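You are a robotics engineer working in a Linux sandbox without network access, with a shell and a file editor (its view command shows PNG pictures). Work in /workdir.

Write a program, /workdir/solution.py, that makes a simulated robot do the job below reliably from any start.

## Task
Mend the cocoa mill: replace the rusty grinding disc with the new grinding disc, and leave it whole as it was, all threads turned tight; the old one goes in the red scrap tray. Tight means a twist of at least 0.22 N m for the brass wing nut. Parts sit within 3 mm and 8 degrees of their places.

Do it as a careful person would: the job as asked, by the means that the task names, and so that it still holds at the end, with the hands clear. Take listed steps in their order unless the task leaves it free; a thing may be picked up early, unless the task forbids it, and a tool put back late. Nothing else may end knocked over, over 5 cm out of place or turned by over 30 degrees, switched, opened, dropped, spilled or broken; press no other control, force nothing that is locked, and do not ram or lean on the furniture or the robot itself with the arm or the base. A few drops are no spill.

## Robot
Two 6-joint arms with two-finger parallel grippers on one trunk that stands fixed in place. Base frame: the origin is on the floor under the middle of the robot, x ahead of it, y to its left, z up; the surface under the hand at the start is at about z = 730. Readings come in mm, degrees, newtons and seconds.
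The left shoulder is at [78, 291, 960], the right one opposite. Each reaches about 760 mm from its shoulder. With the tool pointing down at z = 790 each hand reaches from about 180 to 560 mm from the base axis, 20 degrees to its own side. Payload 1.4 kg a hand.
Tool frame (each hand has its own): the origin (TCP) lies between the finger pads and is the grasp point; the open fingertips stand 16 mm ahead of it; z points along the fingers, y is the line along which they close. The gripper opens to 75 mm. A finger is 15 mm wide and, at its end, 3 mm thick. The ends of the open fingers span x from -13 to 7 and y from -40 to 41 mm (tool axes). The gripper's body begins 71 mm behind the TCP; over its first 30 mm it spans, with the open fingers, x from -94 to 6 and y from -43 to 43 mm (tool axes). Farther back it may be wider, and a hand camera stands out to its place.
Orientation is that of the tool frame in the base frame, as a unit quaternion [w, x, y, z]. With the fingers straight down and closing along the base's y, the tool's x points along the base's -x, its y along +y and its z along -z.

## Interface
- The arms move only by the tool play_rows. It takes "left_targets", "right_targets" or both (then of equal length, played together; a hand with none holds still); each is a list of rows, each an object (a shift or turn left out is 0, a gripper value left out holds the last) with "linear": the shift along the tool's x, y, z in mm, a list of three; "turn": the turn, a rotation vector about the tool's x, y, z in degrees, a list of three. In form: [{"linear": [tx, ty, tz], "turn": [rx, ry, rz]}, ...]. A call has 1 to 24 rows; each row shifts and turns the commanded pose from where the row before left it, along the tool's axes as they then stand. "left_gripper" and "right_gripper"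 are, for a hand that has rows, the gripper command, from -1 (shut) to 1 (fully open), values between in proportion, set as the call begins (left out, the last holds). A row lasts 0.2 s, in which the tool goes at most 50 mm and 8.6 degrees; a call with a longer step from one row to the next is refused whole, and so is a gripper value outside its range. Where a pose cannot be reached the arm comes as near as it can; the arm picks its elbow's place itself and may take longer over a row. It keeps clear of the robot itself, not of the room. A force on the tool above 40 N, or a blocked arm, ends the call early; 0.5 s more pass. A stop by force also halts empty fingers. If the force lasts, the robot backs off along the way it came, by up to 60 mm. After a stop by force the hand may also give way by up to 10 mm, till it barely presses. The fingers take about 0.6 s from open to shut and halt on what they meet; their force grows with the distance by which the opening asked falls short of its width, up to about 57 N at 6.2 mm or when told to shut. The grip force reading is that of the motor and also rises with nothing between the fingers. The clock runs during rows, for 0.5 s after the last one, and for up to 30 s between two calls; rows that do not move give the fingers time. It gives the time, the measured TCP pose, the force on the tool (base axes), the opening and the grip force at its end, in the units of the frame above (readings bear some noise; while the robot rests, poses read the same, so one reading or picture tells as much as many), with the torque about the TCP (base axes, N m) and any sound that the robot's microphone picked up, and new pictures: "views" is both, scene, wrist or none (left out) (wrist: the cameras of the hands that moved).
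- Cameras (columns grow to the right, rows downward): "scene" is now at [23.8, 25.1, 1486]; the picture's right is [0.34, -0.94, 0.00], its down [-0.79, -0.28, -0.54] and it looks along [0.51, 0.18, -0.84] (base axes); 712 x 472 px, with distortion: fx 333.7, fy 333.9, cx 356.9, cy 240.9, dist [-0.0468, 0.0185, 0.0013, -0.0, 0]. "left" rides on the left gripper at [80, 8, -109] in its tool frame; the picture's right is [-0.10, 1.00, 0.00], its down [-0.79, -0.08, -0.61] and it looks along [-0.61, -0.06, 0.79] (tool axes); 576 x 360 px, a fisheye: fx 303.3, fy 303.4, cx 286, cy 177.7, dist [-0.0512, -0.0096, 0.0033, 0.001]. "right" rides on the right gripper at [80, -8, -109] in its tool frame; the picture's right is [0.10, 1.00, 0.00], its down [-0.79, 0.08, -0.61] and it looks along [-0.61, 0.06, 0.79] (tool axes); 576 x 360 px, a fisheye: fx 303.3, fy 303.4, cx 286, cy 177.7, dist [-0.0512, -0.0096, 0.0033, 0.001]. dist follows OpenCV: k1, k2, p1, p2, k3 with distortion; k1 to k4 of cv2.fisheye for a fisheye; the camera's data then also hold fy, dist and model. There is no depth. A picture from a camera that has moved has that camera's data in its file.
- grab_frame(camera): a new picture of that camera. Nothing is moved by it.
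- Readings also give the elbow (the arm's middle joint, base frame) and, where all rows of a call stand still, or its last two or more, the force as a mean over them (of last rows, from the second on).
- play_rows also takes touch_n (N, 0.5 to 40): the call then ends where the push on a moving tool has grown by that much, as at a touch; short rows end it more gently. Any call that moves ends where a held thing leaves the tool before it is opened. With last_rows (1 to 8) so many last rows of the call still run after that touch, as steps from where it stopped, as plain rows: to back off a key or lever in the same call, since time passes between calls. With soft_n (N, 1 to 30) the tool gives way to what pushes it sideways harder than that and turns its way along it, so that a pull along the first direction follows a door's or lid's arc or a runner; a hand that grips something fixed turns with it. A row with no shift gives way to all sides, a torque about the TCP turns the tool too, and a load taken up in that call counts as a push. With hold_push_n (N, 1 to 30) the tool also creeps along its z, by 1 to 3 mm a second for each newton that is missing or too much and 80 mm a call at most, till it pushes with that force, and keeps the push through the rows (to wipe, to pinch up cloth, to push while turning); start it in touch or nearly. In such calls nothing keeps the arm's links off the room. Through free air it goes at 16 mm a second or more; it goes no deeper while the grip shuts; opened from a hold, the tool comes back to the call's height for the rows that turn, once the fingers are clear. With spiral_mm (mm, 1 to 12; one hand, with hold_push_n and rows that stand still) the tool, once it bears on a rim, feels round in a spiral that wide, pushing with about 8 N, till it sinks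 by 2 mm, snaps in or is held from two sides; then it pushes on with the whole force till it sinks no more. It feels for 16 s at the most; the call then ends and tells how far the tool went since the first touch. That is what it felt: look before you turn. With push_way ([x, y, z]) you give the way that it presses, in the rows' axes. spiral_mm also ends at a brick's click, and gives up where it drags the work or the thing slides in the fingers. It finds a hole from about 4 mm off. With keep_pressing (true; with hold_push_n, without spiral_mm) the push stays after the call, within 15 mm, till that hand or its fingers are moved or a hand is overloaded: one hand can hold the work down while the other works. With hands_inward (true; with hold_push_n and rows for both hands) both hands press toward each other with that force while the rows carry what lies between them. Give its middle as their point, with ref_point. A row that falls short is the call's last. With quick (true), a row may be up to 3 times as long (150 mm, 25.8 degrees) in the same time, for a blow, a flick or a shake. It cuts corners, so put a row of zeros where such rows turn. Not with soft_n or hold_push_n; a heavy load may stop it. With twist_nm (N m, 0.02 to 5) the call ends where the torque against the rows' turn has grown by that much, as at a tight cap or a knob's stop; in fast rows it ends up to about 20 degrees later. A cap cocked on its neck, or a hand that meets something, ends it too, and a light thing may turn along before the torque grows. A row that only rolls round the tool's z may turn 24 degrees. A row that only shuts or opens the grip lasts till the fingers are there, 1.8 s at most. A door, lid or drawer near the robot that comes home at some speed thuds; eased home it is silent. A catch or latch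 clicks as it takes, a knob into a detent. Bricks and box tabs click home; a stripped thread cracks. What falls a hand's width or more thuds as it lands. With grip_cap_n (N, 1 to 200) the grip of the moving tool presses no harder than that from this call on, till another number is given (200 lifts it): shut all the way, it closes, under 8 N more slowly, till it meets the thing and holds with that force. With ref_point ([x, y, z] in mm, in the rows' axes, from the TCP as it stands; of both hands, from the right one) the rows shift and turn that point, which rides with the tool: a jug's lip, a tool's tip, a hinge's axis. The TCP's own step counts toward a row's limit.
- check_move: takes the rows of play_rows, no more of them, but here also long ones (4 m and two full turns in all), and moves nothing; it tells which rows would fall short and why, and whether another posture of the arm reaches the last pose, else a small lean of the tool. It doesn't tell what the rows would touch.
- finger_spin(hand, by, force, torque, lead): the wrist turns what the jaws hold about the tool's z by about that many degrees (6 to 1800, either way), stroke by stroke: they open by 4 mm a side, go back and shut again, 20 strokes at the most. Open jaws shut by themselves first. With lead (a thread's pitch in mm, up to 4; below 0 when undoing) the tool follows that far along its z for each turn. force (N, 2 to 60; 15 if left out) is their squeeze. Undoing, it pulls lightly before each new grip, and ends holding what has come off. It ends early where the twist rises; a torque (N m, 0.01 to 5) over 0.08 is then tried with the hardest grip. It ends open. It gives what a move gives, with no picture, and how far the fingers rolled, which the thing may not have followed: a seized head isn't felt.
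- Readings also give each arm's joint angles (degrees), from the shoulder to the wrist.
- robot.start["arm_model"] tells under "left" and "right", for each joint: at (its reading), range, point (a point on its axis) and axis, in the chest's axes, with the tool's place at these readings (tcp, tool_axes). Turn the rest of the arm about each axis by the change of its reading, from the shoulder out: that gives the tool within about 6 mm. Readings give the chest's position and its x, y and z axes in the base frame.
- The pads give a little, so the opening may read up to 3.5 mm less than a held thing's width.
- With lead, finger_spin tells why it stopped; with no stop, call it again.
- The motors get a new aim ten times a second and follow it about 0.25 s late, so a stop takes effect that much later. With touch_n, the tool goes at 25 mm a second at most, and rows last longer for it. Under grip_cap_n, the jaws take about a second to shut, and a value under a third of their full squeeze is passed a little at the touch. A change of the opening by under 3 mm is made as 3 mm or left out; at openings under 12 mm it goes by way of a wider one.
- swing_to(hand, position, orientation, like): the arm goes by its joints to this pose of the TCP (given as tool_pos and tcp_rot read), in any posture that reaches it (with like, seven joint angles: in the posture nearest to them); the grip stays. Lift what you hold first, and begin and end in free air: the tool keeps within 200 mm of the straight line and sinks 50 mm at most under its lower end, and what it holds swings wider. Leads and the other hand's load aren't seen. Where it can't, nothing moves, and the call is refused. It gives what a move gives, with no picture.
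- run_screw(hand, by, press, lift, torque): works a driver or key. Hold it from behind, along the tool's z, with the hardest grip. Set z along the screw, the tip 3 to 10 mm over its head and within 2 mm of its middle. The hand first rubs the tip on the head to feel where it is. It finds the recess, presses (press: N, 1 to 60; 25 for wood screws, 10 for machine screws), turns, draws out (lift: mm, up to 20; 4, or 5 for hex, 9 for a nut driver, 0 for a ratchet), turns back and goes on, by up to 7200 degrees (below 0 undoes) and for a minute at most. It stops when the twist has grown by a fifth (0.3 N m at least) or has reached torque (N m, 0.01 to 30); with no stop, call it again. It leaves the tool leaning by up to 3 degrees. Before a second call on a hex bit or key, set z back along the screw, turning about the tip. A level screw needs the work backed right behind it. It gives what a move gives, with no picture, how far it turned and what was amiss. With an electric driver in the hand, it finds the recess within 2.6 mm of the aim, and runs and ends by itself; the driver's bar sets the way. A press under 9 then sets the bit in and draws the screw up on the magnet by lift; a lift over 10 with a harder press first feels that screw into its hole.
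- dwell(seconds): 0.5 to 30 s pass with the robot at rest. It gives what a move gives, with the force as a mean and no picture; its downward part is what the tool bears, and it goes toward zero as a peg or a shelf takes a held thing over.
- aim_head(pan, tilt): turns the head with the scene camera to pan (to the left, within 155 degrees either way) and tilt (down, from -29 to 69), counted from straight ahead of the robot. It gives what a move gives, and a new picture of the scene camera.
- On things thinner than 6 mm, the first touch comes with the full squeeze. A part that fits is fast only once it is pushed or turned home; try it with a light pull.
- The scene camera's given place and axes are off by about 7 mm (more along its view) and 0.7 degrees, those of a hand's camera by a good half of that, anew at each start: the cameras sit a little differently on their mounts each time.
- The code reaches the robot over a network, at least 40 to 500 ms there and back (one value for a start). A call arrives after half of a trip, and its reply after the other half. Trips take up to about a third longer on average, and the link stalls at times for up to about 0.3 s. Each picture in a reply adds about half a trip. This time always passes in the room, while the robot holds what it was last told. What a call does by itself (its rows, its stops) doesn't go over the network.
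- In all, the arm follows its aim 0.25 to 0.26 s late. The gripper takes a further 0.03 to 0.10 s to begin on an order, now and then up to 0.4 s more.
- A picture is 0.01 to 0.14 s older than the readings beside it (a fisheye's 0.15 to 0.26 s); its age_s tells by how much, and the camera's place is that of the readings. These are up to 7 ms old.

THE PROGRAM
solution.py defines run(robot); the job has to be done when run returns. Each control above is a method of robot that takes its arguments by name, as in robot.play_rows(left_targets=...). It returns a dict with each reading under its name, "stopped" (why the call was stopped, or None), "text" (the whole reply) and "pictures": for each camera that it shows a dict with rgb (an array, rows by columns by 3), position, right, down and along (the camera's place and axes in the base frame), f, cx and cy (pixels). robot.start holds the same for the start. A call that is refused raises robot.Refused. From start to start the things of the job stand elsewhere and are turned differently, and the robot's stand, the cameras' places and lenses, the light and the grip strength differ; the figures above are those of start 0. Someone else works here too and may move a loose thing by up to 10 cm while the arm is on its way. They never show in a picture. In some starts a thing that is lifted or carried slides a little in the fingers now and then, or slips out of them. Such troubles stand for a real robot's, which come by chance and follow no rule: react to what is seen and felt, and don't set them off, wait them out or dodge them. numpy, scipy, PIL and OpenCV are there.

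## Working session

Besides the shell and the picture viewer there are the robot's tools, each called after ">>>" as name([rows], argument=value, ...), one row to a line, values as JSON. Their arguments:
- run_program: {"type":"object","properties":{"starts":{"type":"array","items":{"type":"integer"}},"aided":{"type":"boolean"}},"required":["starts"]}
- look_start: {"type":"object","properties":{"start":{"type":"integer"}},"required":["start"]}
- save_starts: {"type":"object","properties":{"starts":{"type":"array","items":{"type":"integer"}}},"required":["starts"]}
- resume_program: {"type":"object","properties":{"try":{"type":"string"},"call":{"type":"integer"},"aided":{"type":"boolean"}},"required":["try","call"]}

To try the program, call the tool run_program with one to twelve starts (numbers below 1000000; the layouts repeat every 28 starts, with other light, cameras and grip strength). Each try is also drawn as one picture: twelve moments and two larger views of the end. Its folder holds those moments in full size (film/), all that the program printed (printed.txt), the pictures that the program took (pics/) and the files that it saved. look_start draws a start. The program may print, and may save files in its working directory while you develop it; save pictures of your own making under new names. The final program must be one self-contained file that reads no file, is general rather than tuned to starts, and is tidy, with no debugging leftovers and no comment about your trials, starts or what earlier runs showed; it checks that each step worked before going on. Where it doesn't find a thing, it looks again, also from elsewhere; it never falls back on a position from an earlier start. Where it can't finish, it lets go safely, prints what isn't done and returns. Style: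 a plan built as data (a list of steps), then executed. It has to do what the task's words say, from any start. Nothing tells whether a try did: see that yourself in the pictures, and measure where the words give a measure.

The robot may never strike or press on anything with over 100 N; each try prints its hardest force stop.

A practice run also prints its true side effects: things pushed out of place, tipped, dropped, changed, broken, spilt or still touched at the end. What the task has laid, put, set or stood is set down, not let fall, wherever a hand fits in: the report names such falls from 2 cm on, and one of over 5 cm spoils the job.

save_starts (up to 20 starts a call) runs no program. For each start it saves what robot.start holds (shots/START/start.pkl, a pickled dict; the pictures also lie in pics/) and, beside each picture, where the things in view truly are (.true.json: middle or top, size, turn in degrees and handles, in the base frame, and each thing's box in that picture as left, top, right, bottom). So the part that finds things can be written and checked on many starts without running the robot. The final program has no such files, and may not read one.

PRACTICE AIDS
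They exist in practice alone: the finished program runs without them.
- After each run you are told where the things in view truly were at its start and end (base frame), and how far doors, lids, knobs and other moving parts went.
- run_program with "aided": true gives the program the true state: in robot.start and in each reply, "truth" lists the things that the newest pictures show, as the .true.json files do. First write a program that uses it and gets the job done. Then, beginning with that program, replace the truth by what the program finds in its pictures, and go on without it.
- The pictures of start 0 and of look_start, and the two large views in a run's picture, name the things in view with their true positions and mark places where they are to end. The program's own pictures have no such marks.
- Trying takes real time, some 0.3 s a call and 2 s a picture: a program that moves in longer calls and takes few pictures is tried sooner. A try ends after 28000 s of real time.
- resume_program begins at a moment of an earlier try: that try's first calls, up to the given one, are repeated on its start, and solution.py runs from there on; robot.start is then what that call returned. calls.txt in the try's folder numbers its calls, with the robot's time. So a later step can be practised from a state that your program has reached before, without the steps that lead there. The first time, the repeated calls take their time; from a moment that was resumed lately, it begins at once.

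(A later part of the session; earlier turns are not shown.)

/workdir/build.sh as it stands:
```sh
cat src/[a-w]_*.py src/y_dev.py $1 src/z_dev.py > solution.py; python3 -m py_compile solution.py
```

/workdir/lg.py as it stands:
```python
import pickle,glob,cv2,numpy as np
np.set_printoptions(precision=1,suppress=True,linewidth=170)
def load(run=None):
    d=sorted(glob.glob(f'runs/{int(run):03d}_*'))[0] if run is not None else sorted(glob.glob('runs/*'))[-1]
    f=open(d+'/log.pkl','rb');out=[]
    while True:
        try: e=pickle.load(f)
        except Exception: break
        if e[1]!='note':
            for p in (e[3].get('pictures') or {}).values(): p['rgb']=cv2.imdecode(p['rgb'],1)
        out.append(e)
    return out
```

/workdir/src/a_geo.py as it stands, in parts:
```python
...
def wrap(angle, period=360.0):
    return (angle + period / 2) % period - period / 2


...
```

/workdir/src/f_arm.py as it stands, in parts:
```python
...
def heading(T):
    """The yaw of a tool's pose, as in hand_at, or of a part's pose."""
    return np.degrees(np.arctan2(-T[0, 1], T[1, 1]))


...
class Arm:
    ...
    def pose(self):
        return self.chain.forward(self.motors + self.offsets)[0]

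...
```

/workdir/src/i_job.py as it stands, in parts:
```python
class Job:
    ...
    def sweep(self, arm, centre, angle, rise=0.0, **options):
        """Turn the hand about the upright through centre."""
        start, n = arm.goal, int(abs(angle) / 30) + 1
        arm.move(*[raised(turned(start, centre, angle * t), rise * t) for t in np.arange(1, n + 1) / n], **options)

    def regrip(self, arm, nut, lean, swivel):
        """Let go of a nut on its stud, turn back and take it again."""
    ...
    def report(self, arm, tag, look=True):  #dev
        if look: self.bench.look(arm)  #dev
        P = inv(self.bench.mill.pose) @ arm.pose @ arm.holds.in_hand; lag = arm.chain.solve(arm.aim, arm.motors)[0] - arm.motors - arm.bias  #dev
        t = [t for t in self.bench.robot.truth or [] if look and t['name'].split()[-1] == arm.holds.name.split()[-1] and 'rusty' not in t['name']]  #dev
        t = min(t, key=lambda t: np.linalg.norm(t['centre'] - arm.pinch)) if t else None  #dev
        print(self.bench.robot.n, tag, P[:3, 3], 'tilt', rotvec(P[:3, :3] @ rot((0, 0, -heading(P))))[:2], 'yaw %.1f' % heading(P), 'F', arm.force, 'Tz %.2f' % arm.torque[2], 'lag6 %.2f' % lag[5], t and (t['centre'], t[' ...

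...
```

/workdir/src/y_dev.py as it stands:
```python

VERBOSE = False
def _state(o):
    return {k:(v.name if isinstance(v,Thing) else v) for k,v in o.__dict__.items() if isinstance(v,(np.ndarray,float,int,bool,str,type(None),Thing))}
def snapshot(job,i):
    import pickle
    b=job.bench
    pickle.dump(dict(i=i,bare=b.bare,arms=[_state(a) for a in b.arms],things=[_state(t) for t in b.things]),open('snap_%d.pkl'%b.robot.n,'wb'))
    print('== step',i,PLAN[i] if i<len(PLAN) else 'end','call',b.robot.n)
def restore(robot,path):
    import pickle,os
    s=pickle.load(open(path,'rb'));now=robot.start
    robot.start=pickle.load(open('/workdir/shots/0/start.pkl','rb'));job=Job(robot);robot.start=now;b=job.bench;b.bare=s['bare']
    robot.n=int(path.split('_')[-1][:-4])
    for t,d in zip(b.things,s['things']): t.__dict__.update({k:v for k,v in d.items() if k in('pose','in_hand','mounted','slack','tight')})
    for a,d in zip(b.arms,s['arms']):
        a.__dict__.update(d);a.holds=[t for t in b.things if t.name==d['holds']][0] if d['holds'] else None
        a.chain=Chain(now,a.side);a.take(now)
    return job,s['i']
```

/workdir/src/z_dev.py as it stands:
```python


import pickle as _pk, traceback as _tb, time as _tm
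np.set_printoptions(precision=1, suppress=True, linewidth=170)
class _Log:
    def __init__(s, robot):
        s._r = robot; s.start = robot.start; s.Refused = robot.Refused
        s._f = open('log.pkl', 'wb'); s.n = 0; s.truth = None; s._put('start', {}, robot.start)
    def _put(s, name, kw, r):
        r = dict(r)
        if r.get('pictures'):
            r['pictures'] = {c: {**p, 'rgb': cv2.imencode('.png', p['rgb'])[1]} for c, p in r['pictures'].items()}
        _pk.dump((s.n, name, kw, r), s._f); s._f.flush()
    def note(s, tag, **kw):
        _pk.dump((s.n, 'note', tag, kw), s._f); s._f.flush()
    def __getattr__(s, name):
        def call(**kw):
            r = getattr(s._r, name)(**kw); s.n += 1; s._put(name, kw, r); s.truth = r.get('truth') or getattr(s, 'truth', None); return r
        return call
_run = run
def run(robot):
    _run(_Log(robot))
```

>>> resume_program(try="013_start3", call=501, aided=true)

```text
start 3: the program ran to its end; ended at 1412 s after 195 calls; force stops 0; side effects: mill nut1 is still touched; picture: runs/014_start3/film.png
truly, at the start (base frame, mm): new grinding disc middle [547.0, -132.0, 742.0], turned 78.0 degrees; mill bridge middle [390.0, 11.0, 819.0], turned -90.0 degrees; brass wing nut middle [390.0, 75.0, 830.0], turned -90.0 degrees; brass wing nut middle [390.0, -53.0, 830.0], turned -90.0 degrees; rusty grinding disc middle [390.0, 11.0, 788.0], turned -90.0 degrees; red scrap tray top [390.0, 186.0, 734.0], turned -90.0 degrees; pink gift box front wall middle [241.0, -464.0, 731.0], turned to 0.0 degrees (shut 90.0, open 0.0); pink gift box middle [320.0, -464.0, 731.0], turned -90.0 degrees; pink gift box left front ear middle [242.0, -357.0, 731.0], turned to -0.0 degrees (shut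 90.0, open 0.0); red scrap tray middle [390.0, 186.0, 741.0], turned -90.0 degrees; pink gift box left outer wall middle [320.0, -352.0, 731.0], turned to -0.0 degrees (shut 90.0, open 0.0); pink gift box right front ear middle [242.0, -571.0, 731.0], turned to -0.0 degrees (shut 90.0, open 0.0); pink gift box back wall middle [400.0, -464.0, 731.0], turned to -0.0 degrees (shut 90.0, open 0.0); pink gift box right outer wall middle [320.0, -576.0, 731.0], turned to -0.0 degrees (shut 90.0, open 0.0); pink gift box left wall top middle [320.0, -324.0, 731.0], turned to 0.0 degrees (shut 90.0, open 0.0); pink gift box right wall top middle [320.0, -604.0, 731.0], turned to 0.0 degrees (shut 90.0, open 0.0)
truly, at the end (base frame, mm): new grinding disc middle [390.0, 11.0, 788.0], turned 88.0 degrees; mill bridge middle [390.0, 11.0, 819.0], turned -91.0 degrees; brass wing nut middle [390.0, 75.0, 830.0], turned 14.0 degrees; brass wing nut middle [267.0, 61.0, 741.0], turned 150.0 degrees; rusty grinding disc middle [388.0, 183.0, 746.0], turned -67.0 degrees; red scrap tray top [390.0, 186.0, 734.0], turned -90.0 degrees; red scrap tray middle [390.0, 186.0, 741.0], turned -90.0 degrees; pink gift box left front ear middle [242.0, -357.0, 731.0], turned to -0.0 degrees (shut 90.0, open 0.0); pink gift box front wall middle [241.0, -464.0, 731.0], turned to 0.0 degrees (shut 90.0, open 0.0); pink gift box left outer wall middle [320.0, -352.0, 731.0], turned to -0.0 degrees (shut 90.0, open 0.0); pink gift box middle [320.0, -464.0, 731.0], turned -90.0 degrees; pink gift box left wall top middle [320.0, -324.0, 731.0], turned to 0.0 degrees (shut 90.0, open 0.0); pink gift box left inner wall middle [320.0, -296.0, 731.0], turned to 0.0 degrees (shut 90.0, open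 0.0); pink gift box left back ear middle [398.0, -357.0, 731.0], turned to 0.0 degrees (shut 90.0, open 0.0); pink gift box back wall middle [400.0, -464.0, 731.0], turned to -0.0 degrees (shut 90.0, open 0.0); quince paste middle [290.0, -219.0, 739.0], turned 174.0 degrees
truly, parts that move: pink gift box front wall turns from 90 (shut) to 0 (open) degrees: 0 at the start, 0 to 0 on the way, 0 at the end; pink gift box left front ear turns from 90 (shut) to 0 (open) degrees: -0 at the start, -0 to -0 on the way, -0 at the end; pink gift box left outer wall turns from 90 (shut) to 0 (open) degrees: -0 at the start, -0 to -0 on the way, -0 at the end; pink gift box right front ear turns from 90 (shut) to 0 (open) degrees: -0 at the start, -0 to -0 on the way, -0 at the end; pink gift box back wall turns from 90 (shut) to 0 (open) degrees: -0 at the start, -0 to -0 on the way, -0 at the end; pink gift box right outer wall turns from 90 (shut) to 0 (open) degrees: -0 at the start, -0 to -0 on the way, -0 at the end; pink gift box left wall top turns from 90 (shut) to 0 (open) degrees: 0 at the start, 0 to 0 on the way, 0 at the end; pink gift box right wall top turns from 90 (shut) to 0 (open) degrees: 0 at the start, 0 to 0 on the way, 0 at the end
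1 ([390.0, 75.0, 834.0], -33.0, 0)
569 regrip 6 92.8 [-0.8 63.9 93.1] tilt [ 0.6 -0.1] yaw -123.2 F [ 0.6 -0.7  4.5] Tz -0.02 lag6 0.42 ([390.0, 75.0, 833.0], 147.0, 0)
578 regrip 7 92.4 [-0.8 63.7 92.6] tilt [ 0.6 -0.3] yaw 56.4 F [-0.1  0.   3.2] Tz 0.01 lag6 0.14 ([390.0, 75.0, 833.0], -33.0, 0)
587 regrip 8 91.5 [-0.7 64.  91.7] tilt [ 0.9 -0.2] yaw -122.8 F [-0.9 -0.8  4.6] Tz -0.05 lag6 0.19 ([390.0, 75.0, 832.0], 148.0, 0)
== step 7 ('fit_nut', 0) call 587
0.07/-0.1 0.08/0.0 0.10/0.5 0.09/-0.1 0.11/0.2 0.09/0.1 0.11/0.1 0.08/-0.0 0.10/0.2 0.06/0.2 0.09/0.1 0.07/-0.1 0.11/0.1 0.09/0.0 0.08/0.1 0.09/-0.2 0.09/-0.2 0.11/-0.3 0.07/-0.1 0.07/-0.2 0.12/-0.0 0.11/-0.4 0.08/-0.4 0.13/-0.3 0.09/-0.3 0.07/-0.0 0.09/-0.1 0.08/-0.3 0.08/-0.2 0.09/-0.3
626 regrip 9 90.9 [-1.  63.2 91.5] tilt [ 0.8 -0.4] yaw 57.2 F [-0.6  1.1  4.4] Tz -0.01 lag6 0.59 ([390.0, 75.0, 832.0], -32.0, 0)
== step 7 ('fit_nut', 0) call 626
0.09/-0.2 0.06/0.2 0.08/-0.3 0.07/-0.0 0.13/-0.1 0.11/-0.3 0.06/-0.3 0.07/-0.3 0.08/-0.1 0.10/-0.1 0.06/-0.0 0.12/-0.3 0.10/-0.1 0.10/-0.4 0.11/-0.2 0.07/-0.4 0.08/-0.1 0.11/-0.4 0.13/-0.2 0.10/-0.2 0.09/-0.3 0.15/-0.1 0.07/-0.2 0.07/-0.4 0.09/-0.3 0.09/-0.3 0.10/-0.5 0.08/-0.2 0.06/-0.5 0.10/-0.5
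665 regrip 10 90.9 [-0.9 63.3 90.9] tilt [ 0.7 -0.4] yaw -123.8 F [-3.4  0.8  2.1] Tz 0.00 lag6 0.86 ([390.0, 75.0, 831.0], 147.0, 0)
== step 7 ('fit_nut', 0) call 665
0.09/-0.1 0.11/0.0 0.10/-0.2 0.12/-0.1 0.07/-0.1 0.05/-0.4 0.07/-0.0 0.12/-0.1 0.09/-0.3 0.10/-0.1 0.09/0.1 0.10/-0.1 0.09/0.1 0.06/-0.2 0.08/-0.1 0.12/-0.0 0.11/-0.2 0.10/-0.3 0.11/-0.2 0.25/0.3 0.40/1.2
== step 7 ('fit_nut', 0) call 686
687 tight [-0.1 64.3 90.7] tilt [ 0.1 -0.3] yaw 112.8 F [-3.8  2.6 -4.9] Tz 0.40 lag6 -2.22 ([390.0, 75.0, 830.0], 22.0, 0)
688 tight [-0.2 64.3 90.8] tilt [ 0.  -0.3] yaw 111.6 F [-3.3  1.7 -4.8] Tz 0.40 lag6 -2.55 
689 tight [-0.1 64.3 90.7] tilt [-0.1 -0.1] yaw 110.3 F [-5.7  1.5 -5.6] Tz 0.48 lag6 -2.64 
691 tight [-0.3 65.1 90.2] tilt [-0.6 -0.1] yaw 109.0 F [-1.9  2.4 -4.2] Tz 0.48 lag6 -3.01 ([390.0, 75.0, 830.0], 19.0, 0)
692 tight [-0.6 65.2 90.1] tilt [-0.6 -0.1] yaw 107.6 F [-6.3  2.7 -5.3] Tz 0.56 lag6 -3.19 
693 tight [-0.3 65.1 90.1] tilt [-0.5 -0.2] yaw 106.3 F [-1.3  1.  -2.7] Tz 0.59 lag6 -3.41 
695 tight [-0.2 64.9 89.7] tilt [-0.5  0.3] yaw 105.4 F [-2.8  2.7 -4.3] Tz 0.56 lag6 -3.87 ([390.0, 75.0, 830.0], 15.0, 0)
696 tight [-0.2 64.8 89.6] tilt [-0.4  0.4] yaw 104.0 F [-5.5  1.7 -5.3] Tz 0.64 lag6 -3.96 
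== step 7 ('fit_nut', 0) call 696
```

```bash
cd /workdir && cut -c1-330 runs/014_*/printed.txt | head -24
```

```text
509 regrip 0 96.1 [-0.4 64.2 96.3] tilt [ 0.7 -0.4] yaw -120.5 F [-0.7 -0.3  2.8] Tz -0.06 lag6 0.33 ([390.0, 75.0, 837.0], 150.0, 0)
518 regrip 1 95.8 [-0.8 63.5 96.2] tilt [ 0.5 -0.5] yaw 56.5 F [-1.6  0.7  4.1] Tz -0.06 lag6 0.50 ([390.0, 75.0, 837.0], -33.0, 0)
529 regrip 2 95.6 [-0.7 63.8 95.5] tilt [ 0.7 -0.4] yaw -124.1 F [-1.5 -0.4  3.5] Tz -0.09 lag6 0.72 ([390.0, 75.0, 836.0], 147.0, 0)
540 regrip 3 94.7 [-0.5 63.8 94.8] tilt [ 0.6 -0.4] yaw 56.9 F [-2.3  1.6  2. ] Tz -0.06 lag6 0.79 ([390.0, 75.0, 835.0], -32.0, 0)
551 regrip 4 94.1 [-0.7 63.9 94.2] tilt [ 0.7 -0.4] yaw -123.7 F [-2.7  0.5  2.8] Tz -0.05 lag6 0.56 ([390.0, 75.0, 835.0], 147.0, 0)
560 regrip 5 93.6 [-0.7 64.  93.8] tilt [ 0.6 -0.5] yaw 55.7 F [-3.9  2.5  3.6] Tz -0.03 lag6 0.41 ([390.0, 75.0, 834.0], -33.0, 0)
569 regrip 6 92.8 [-0.8 63.9 93.1] tilt [ 0.6 -0.1] yaw -123.2 F [ 0.6 -0.7  4.5] Tz -0.02 lag6 0.42 ([390.0, 75.0, 833.0], 147.0, 0)
578 regrip 7 92.4 [-0.8 63.7 92.6] tilt [ 0.6 -0.3] yaw 56.4 F [-0.1  0.   3.2] Tz 0.01 lag6 0.14 ([390.0, 75.0, 833.0], -33.0, 0)
587 regrip 8 91.5 [-0.7 64.  91.7] tilt [ 0.9 -0.2] yaw -122.8 F [-0.9 -0.8  4.6] Tz -0.05 lag6 0.19 ([390.0, 75.0, 832.0], 148.0, 0)
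== step 7 ('fit_nut', 0) call 587
0.07/-0.1 0.08/0.0 0.10/0.5 0.09/-0.1 0.11/0.2 0.09/0.1 0.11/0.1 0.08/-0.0 0.10/0.2 0.06/0.2 0.09/0.1 0.07/-0.1 0.11/0.1 0.09/0.0 0.08/0.1 0.09/-0.2 0.09/-0.2 0.11/-0.3 0.07/-0.1 0.07/-0.2 0.12/-0.0 0.11/-0.4 0.08/-0.4 0.13/-0.3 0.09/-0.3 0.07/-0.0 0.09/-0.1 0.08/-0.3 0.08/-0.2 0.09/-0.3
626 regrip 9 90.9 [-1.  63.2 91.5] tilt [ 0.8 -0.4] yaw 57.2 F [-0.6  1.1  4.4] Tz -0.01 lag6 0.59 ([390.0, 75.0, 832.0], -32.0, 0)
== step 7 ('fit_nut', 0) call 626
0.09/-0.2 0.06/0.2 0.08/-0.3 0.07/-0.0 0.13/-0.1 0.11/-0.3 0.06/-0.3 0.07/-0.3 0.08/-0.1 0.10/-0.1 0.06/-0.0 0.12/-0.3 0.10/-0.1 0.10/-0.4 0.11/-0.2 0.07/-0.4 0.08/-0.1 0.11/-0.4 0.13/-0.2 0.10/-0.2 0.09/-0.3 0.15/-0.1 0.07/-0.2 0.07/-0.4 0.09/-0.3 0.09/-0.3 0.10/-0.5 0.08/-0.2 0.06/-0.5 0.10/-0.5
665 regrip 10 90.9 [-0.9 63.3 90.9] tilt [ 0.7 -0.4] yaw -123.8 F [-3.4  0.8  2.1] Tz 0.00 lag6 0.86 ([390.0, 75.0, 831.0], 147.0, 0)
== step 7 ('fit_nut', 0) call 665
0.09/-0.1 0.11/0.0 0.10/-0.2 0.12/-0.1 0.07/-0.1 0.05/-0.4 0.07/-0.0 0.12/-0.1 0.09/-0.3 0.10/-0.1 0.09/0.1 0.10/-0.1 0.09/0.1 0.06/-0.2 0.08/-0.1 0.12/-0.0 0.11/-0.2 0.10/-0.3 0.11/-0.2 0.25/0.3 0.40/1.2
== step 7 ('fit_nut', 0) call 686
687 tight [-0.1 64.3 90.7] tilt [ 0.1 -0.3] yaw 112.8 F [-3.8  2.6 -4.9] Tz 0.40 lag6 -2.22 ([390.0, 75.0, 830.0], 22.0, 0)
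688 tight [-0.2 64.3 90.8] tilt [ 0.  -0.3] yaw 111.6 F [-3.3  1.7 -4.8] Tz 0.40 lag6 -2.55 
689 tight [-0.1 64.3 90.7] tilt [-0.1 -0.1] yaw 110.3 F [-5.7  1.5 -5.6] Tz 0.48 lag6 -2.64 
691 tight [-0.3 65.1 90.2] tilt [-0.6 -0.1] yaw 109.0 F [-1.9  2.4 -4.2] Tz 0.48 lag6 -3.01 ([390.0, 75.0, 830.0], 19.0, 0)
692 tight [-0.6 65.2 90.1] tilt [-0.6 -0.1] yaw 107.6 F [-6.3  2.7 -5.3] Tz 0.56 lag6 -3.19 
693 tight [-0.3 65.1 90.1] tilt [-0.5 -0.2] yaw 106.3 F [-1.3  1.  -2.7] Tz 0.59 lag6 -3.41 
```

```bash
cd /workdir && ls runs | tail -3 && cat > tmp/x7.py <<'E'

VERBOSE=False
def run(robot):
    job,first=restore(robot,'/workdir/runs/014_start3/snap_686.pkl');self=job
    bench = self.bench;arm=bench.arms[0];nut=arm.holds;lean=10
    def ramp(step,n,limit):
        T=[];h=heading(arm.pose)
        for i in range(n):
            self.sweep(arm,nut.pose[:3,3],step,0,turn_pace=1,free=False)
            T.append('%.2f@%.1f'%(arm.torque[2],wrap(heading(arm.pose)-h)))
            if abs(arm.torque[2])>limit: break
        print(' '.join(T))
    self.regrip(arm,nut,lean,0)
    print('again');ramp(-1,8,0.40)
    self.regrip(arm,nut,lean,0)
    print('loosen');ramp(1,24,2)
    print('tighten');ramp(-3,30,1.5)
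    self.report(arm,'end')
E
sh build.sh tmp/x7.py
```

```text
012_start3
013_start3
014_start3
```

>>> resume_program(try="014_start3", call=686, aided=true)

```text
start 3: the program crashed; ended at 1509 s after 71 calls; force stops 0; side effects: mill nut1 is still touched; picture: runs/015_start3/film.png
truly, at the start (base frame, mm): new grinding disc middle [547.0, -132.0, 742.0], turned 78.0 degrees; mill bridge middle [390.0, 11.0, 819.0], turned -90.0 degrees; brass wing nut middle [390.0, 75.0, 830.0], turned -90.0 degrees; brass wing nut middle [390.0, -53.0, 830.0], turned -90.0 degrees; rusty grinding disc middle [390.0, 11.0, 788.0], turned -90.0 degrees; red scrap tray top [390.0, 186.0, 734.0], turned -90.0 degrees; pink gift box front wall middle [241.0, -464.0, 731.0], turned to 0.0 degrees (shut 90.0, open 0.0); pink gift box middle [320.0, -464.0, 731.0], turned -90.0 degrees; pink gift box left front ear middle [242.0, -357.0, 731.0], turned to -0.0 degrees (shut 90.0, open 0.0); red scrap tray middle [390.0, 186.0, 741.0], turned -90.0 degrees; pink gift box left outer wall middle [320.0, -352.0, 731.0], turned to -0.0 degrees (shut 90.0, open 0.0); pink gift box right front ear middle [242.0, -571.0, 731.0], turned to -0.0 degrees (shut 90.0, open 0.0); pink gift box back wall middle [400.0, -464.0, 731.0], turned to -0.0 degrees (shut 90.0, open 0.0); pink gift box right outer wall middle [320.0, -576.0, 731.0], turned to -0.0 degrees (shut 90.0, open 0.0); pink gift box left wall top middle [320.0, -324.0, 731.0], turned to 0.0 degrees (shut 90.0, open 0.0); pink gift box right wall top middle [320.0, -604.0, 731.0], turned to 0.0 degrees (shut 90.0, open 0.0)
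truly, at the end (base frame, mm): new grinding disc middle [390.0, 11.0, 788.0], turned 88.0 degrees; mill bridge middle [390.0, 11.0, 819.0], turned -91.0 degrees; brass wing nut middle [390.0, 75.0, 830.0], turned 28.0 degrees; brass wing nut middle [267.0, 61.0, 741.0], turned 150.0 degrees; rusty grinding disc middle [388.0, 183.0, 746.0], turned -67.0 degrees; red scrap tray top [390.0, 186.0, 734.0], turned -90.0 degrees; red scrap tray middle [390.0, 186.0, 741.0], turned -90.0 degrees; pink gift box left front ear middle [242.0, -357.0, 731.0], turned to -0.0 degrees (shut 90.0, open 0.0); pink gift box front wall middle [241.0, -464.0, 731.0], turned to 0.0 degrees (shut 90.0, open 0.0); pink gift box left outer wall middle [320.0, -352.0, 731.0], turned to -0.0 degrees (shut 90.0, open 0.0); pink gift box middle [320.0, -464.0, 731.0], turned -90.0 degrees; pink gift box left wall top middle [320.0, -324.0, 731.0], turned to 0.0 degrees (shut 90.0, open 0.0); pink gift box left inner wall middle [320.0, -296.0, 731.0], turned to 0.0 degrees (shut 90.0, open 0.0); pink gift box left back ear middle [398.0, -357.0, 731.0], turned to 0.0 degrees (shut 90.0, open 0.0); pink gift box back wall middle [400.0, -464.0, 731.0], turned to -0.0 degrees (shut 90.0, open 0.0); quince paste middle [290.0, -219.0, 739.0], turned 174.0 degrees
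truly, parts that move: pink gift box front wall turns from 90 (shut) to 0 (open) degrees: 0 at the start, 0 to 0 on the way, 0 at the end; pink gift box left front ear turns from 90 (shut) to 0 (open) degrees: -0 at the start, -0 to -0 on the way, -0 at the end; pink gift box left outer wall turns from 90 (shut) to 0 (open) degrees: -0 at the start, -0 to -0 on the way, -0 at the end; pink gift box right front ear turns from 90 (shut) to 0 (open) degrees: -0 at the start, -0 to -0 on the way, -0 at the end; pink gift box back wall turns from 90 (shut) to 0 (open) degrees: -0 at the start, -0 to -0 on the way, -0 at the end; pink gift box right outer wall turns from 90 (shut) to 0 (open) degrees: -0 at the start, -0 to -0 on the way, -0 at the end; pink gift box left wall top turns from 90 (shut) to 0 (open) degrees: 0 at the start, 0 to 0 on the way, 0 at the end; pink gift box right wall top turns from 90 (shut) to 0 (open) degrees: 0 at the start, 0 to 0 on the way, 0 at the end
again
0.02@0.0 0.13@-0.1 0.30@-0.3 0.45@-0.7
loosen
-0.24@0.1 -0.37@0.4 -0.32@1.5 -0.28@2.7 -0.23@4.3 -0.25@5.2 -0.20@6.3 -0.17@7.7 -0.13@8.8 -0.10@9.8 -0.09@11.0 -0.13@12.2 -0.13@13.2 -0.10@14.2 -0.12@15.3 -0.10@16.2 -0.07@17.0 -0.11@18.2 -0.08@19.4 -0.11@20.4 -0.07@21.5 -0.07@22.3 -0.10@23.3 -0.09@24.2
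tighten
0.10@-2.6 0.09@-5.7 0.11@-8.8 0.07@-11.9 0.13@-14.9 0.18@-17.4 0.29@-20.0 0.36@-22.5 0.41@-25.1 0.50@-27.6 0.62@-30.1 0.58@-33.0 0.69@-35.5 0.74@-38.2 0.64@-41.5 0.58@-45.2 0.38@-48.9 0.29@-52.7 0.34@-55.8 -0.06@-60.9 0.37@-61.5 -0.03@-67.4 0.06@-69.2 0.11@-72.1 0.13@-74.8 0.04@-77.9 0.08@-81.1 0.09@-83.9 0.13@-86.6 0.21@-89.5
Traceback (most recent call last):
  File "solution.py", line 1330, in run
    _run(_Log(robot))
    ~~~~^^^^^^^^^^^^^
  File "solution.py", line 1308, in run
    self.report(arm,'end')
    ~~~~~~~~~~~^^^^^^^^^^^
  File "solution.py", line 1201, in report
    if look: self.bench.look(arm)  #dev
             ~~~~~~~~~~~~~~~^^^^^
  File "solution.py", line 830, in look
    self.check_hold(arm, view)
    ~~~~~~~~~~~~~~~^^^^^^^^^^^
  File "solution.py", line 871, in check_hold
    raise Trouble(f"the {thing.name} is not in the hand as it should be")
<run_path>.Trouble: the first wing nut is not in the hand as it should be
```

```bash
cd /workdir && python3 - <<'E'
from lg import *
L=load(15)
print([k for k in L[-3][3]] if L[-3][1]!='note' else '')
for n,name,kw,r in L:
    if name=='play_rows' and any(w in r['text'] for w in('crack','sound','heard','microphone')): print(n,r['text'][-200:])
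print([e for e in L if e[1]=='play_rows'][-1][3]['text'][:900])
E
```

```text
['stopped', 'text', 'clock', 'left_tool_pos', 'left_tcp_rot', 'left_contact_force', 'left_wrist_torque', 'left_width', 'left_gripper_force', 'left_joint angles', 'left_elbow', 'right_tool_pos', 'right_tcp_rot', 'right_contact_force', 'right_wrist_torque', 'right_width', 'right_gripper_force', 'right_joint angles', 'right_elbow', "left joints allow a turn about the tool's z of", 'chest position', 'chest axes', 'head pan, tilt', 'truth', 'pictures']
clock: 1508.7
left_tool_pos: [388.5, 74.8, 841.8]
left_tcp_rot: [0.02, 0.906, 0.415, -0.083]
left_contact_force: [-8.2, 5.9, -0.5]
left_wrist_torque: [-0.28, -0.29, 0.21]
left_width: 16.0
left_gripper_force: 50.5
left_joint angles: [36.7, 34.6, 0.0, 90.2, 57.8, 80.6, -94.3]
left_elbow: [195.9, 198.0, 1176.8]
right_tool_pos: [257.0, -398.4, 955.9]
right_tcp_rot: [0.088, 0.172, 0.981, -0.015]
right_contact_force: [-0.3, -0.3, 0.5]
right_wrist_torque: [-0.06, -0.01, -0.02]
right_width: 45.1
right_gripper_force: 0.0
right_joint angles: [-26.2, -11.1, 0.0, 119.1, 61.8, 88.8, -6.2]
right_elbow: [32.0, -286.1, 1218.9]
left joints allow a turn about the tool's z of: [20.0, -220.0]
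chest position: [0.1, 0.1, 960.1]
chest axes: [[1.0, 0.0, 0.0], [0.0, 1.0, 0.0], [0.0, 0.0, 1.0]]
head pan, tilt: [0.0, 56.0]
```

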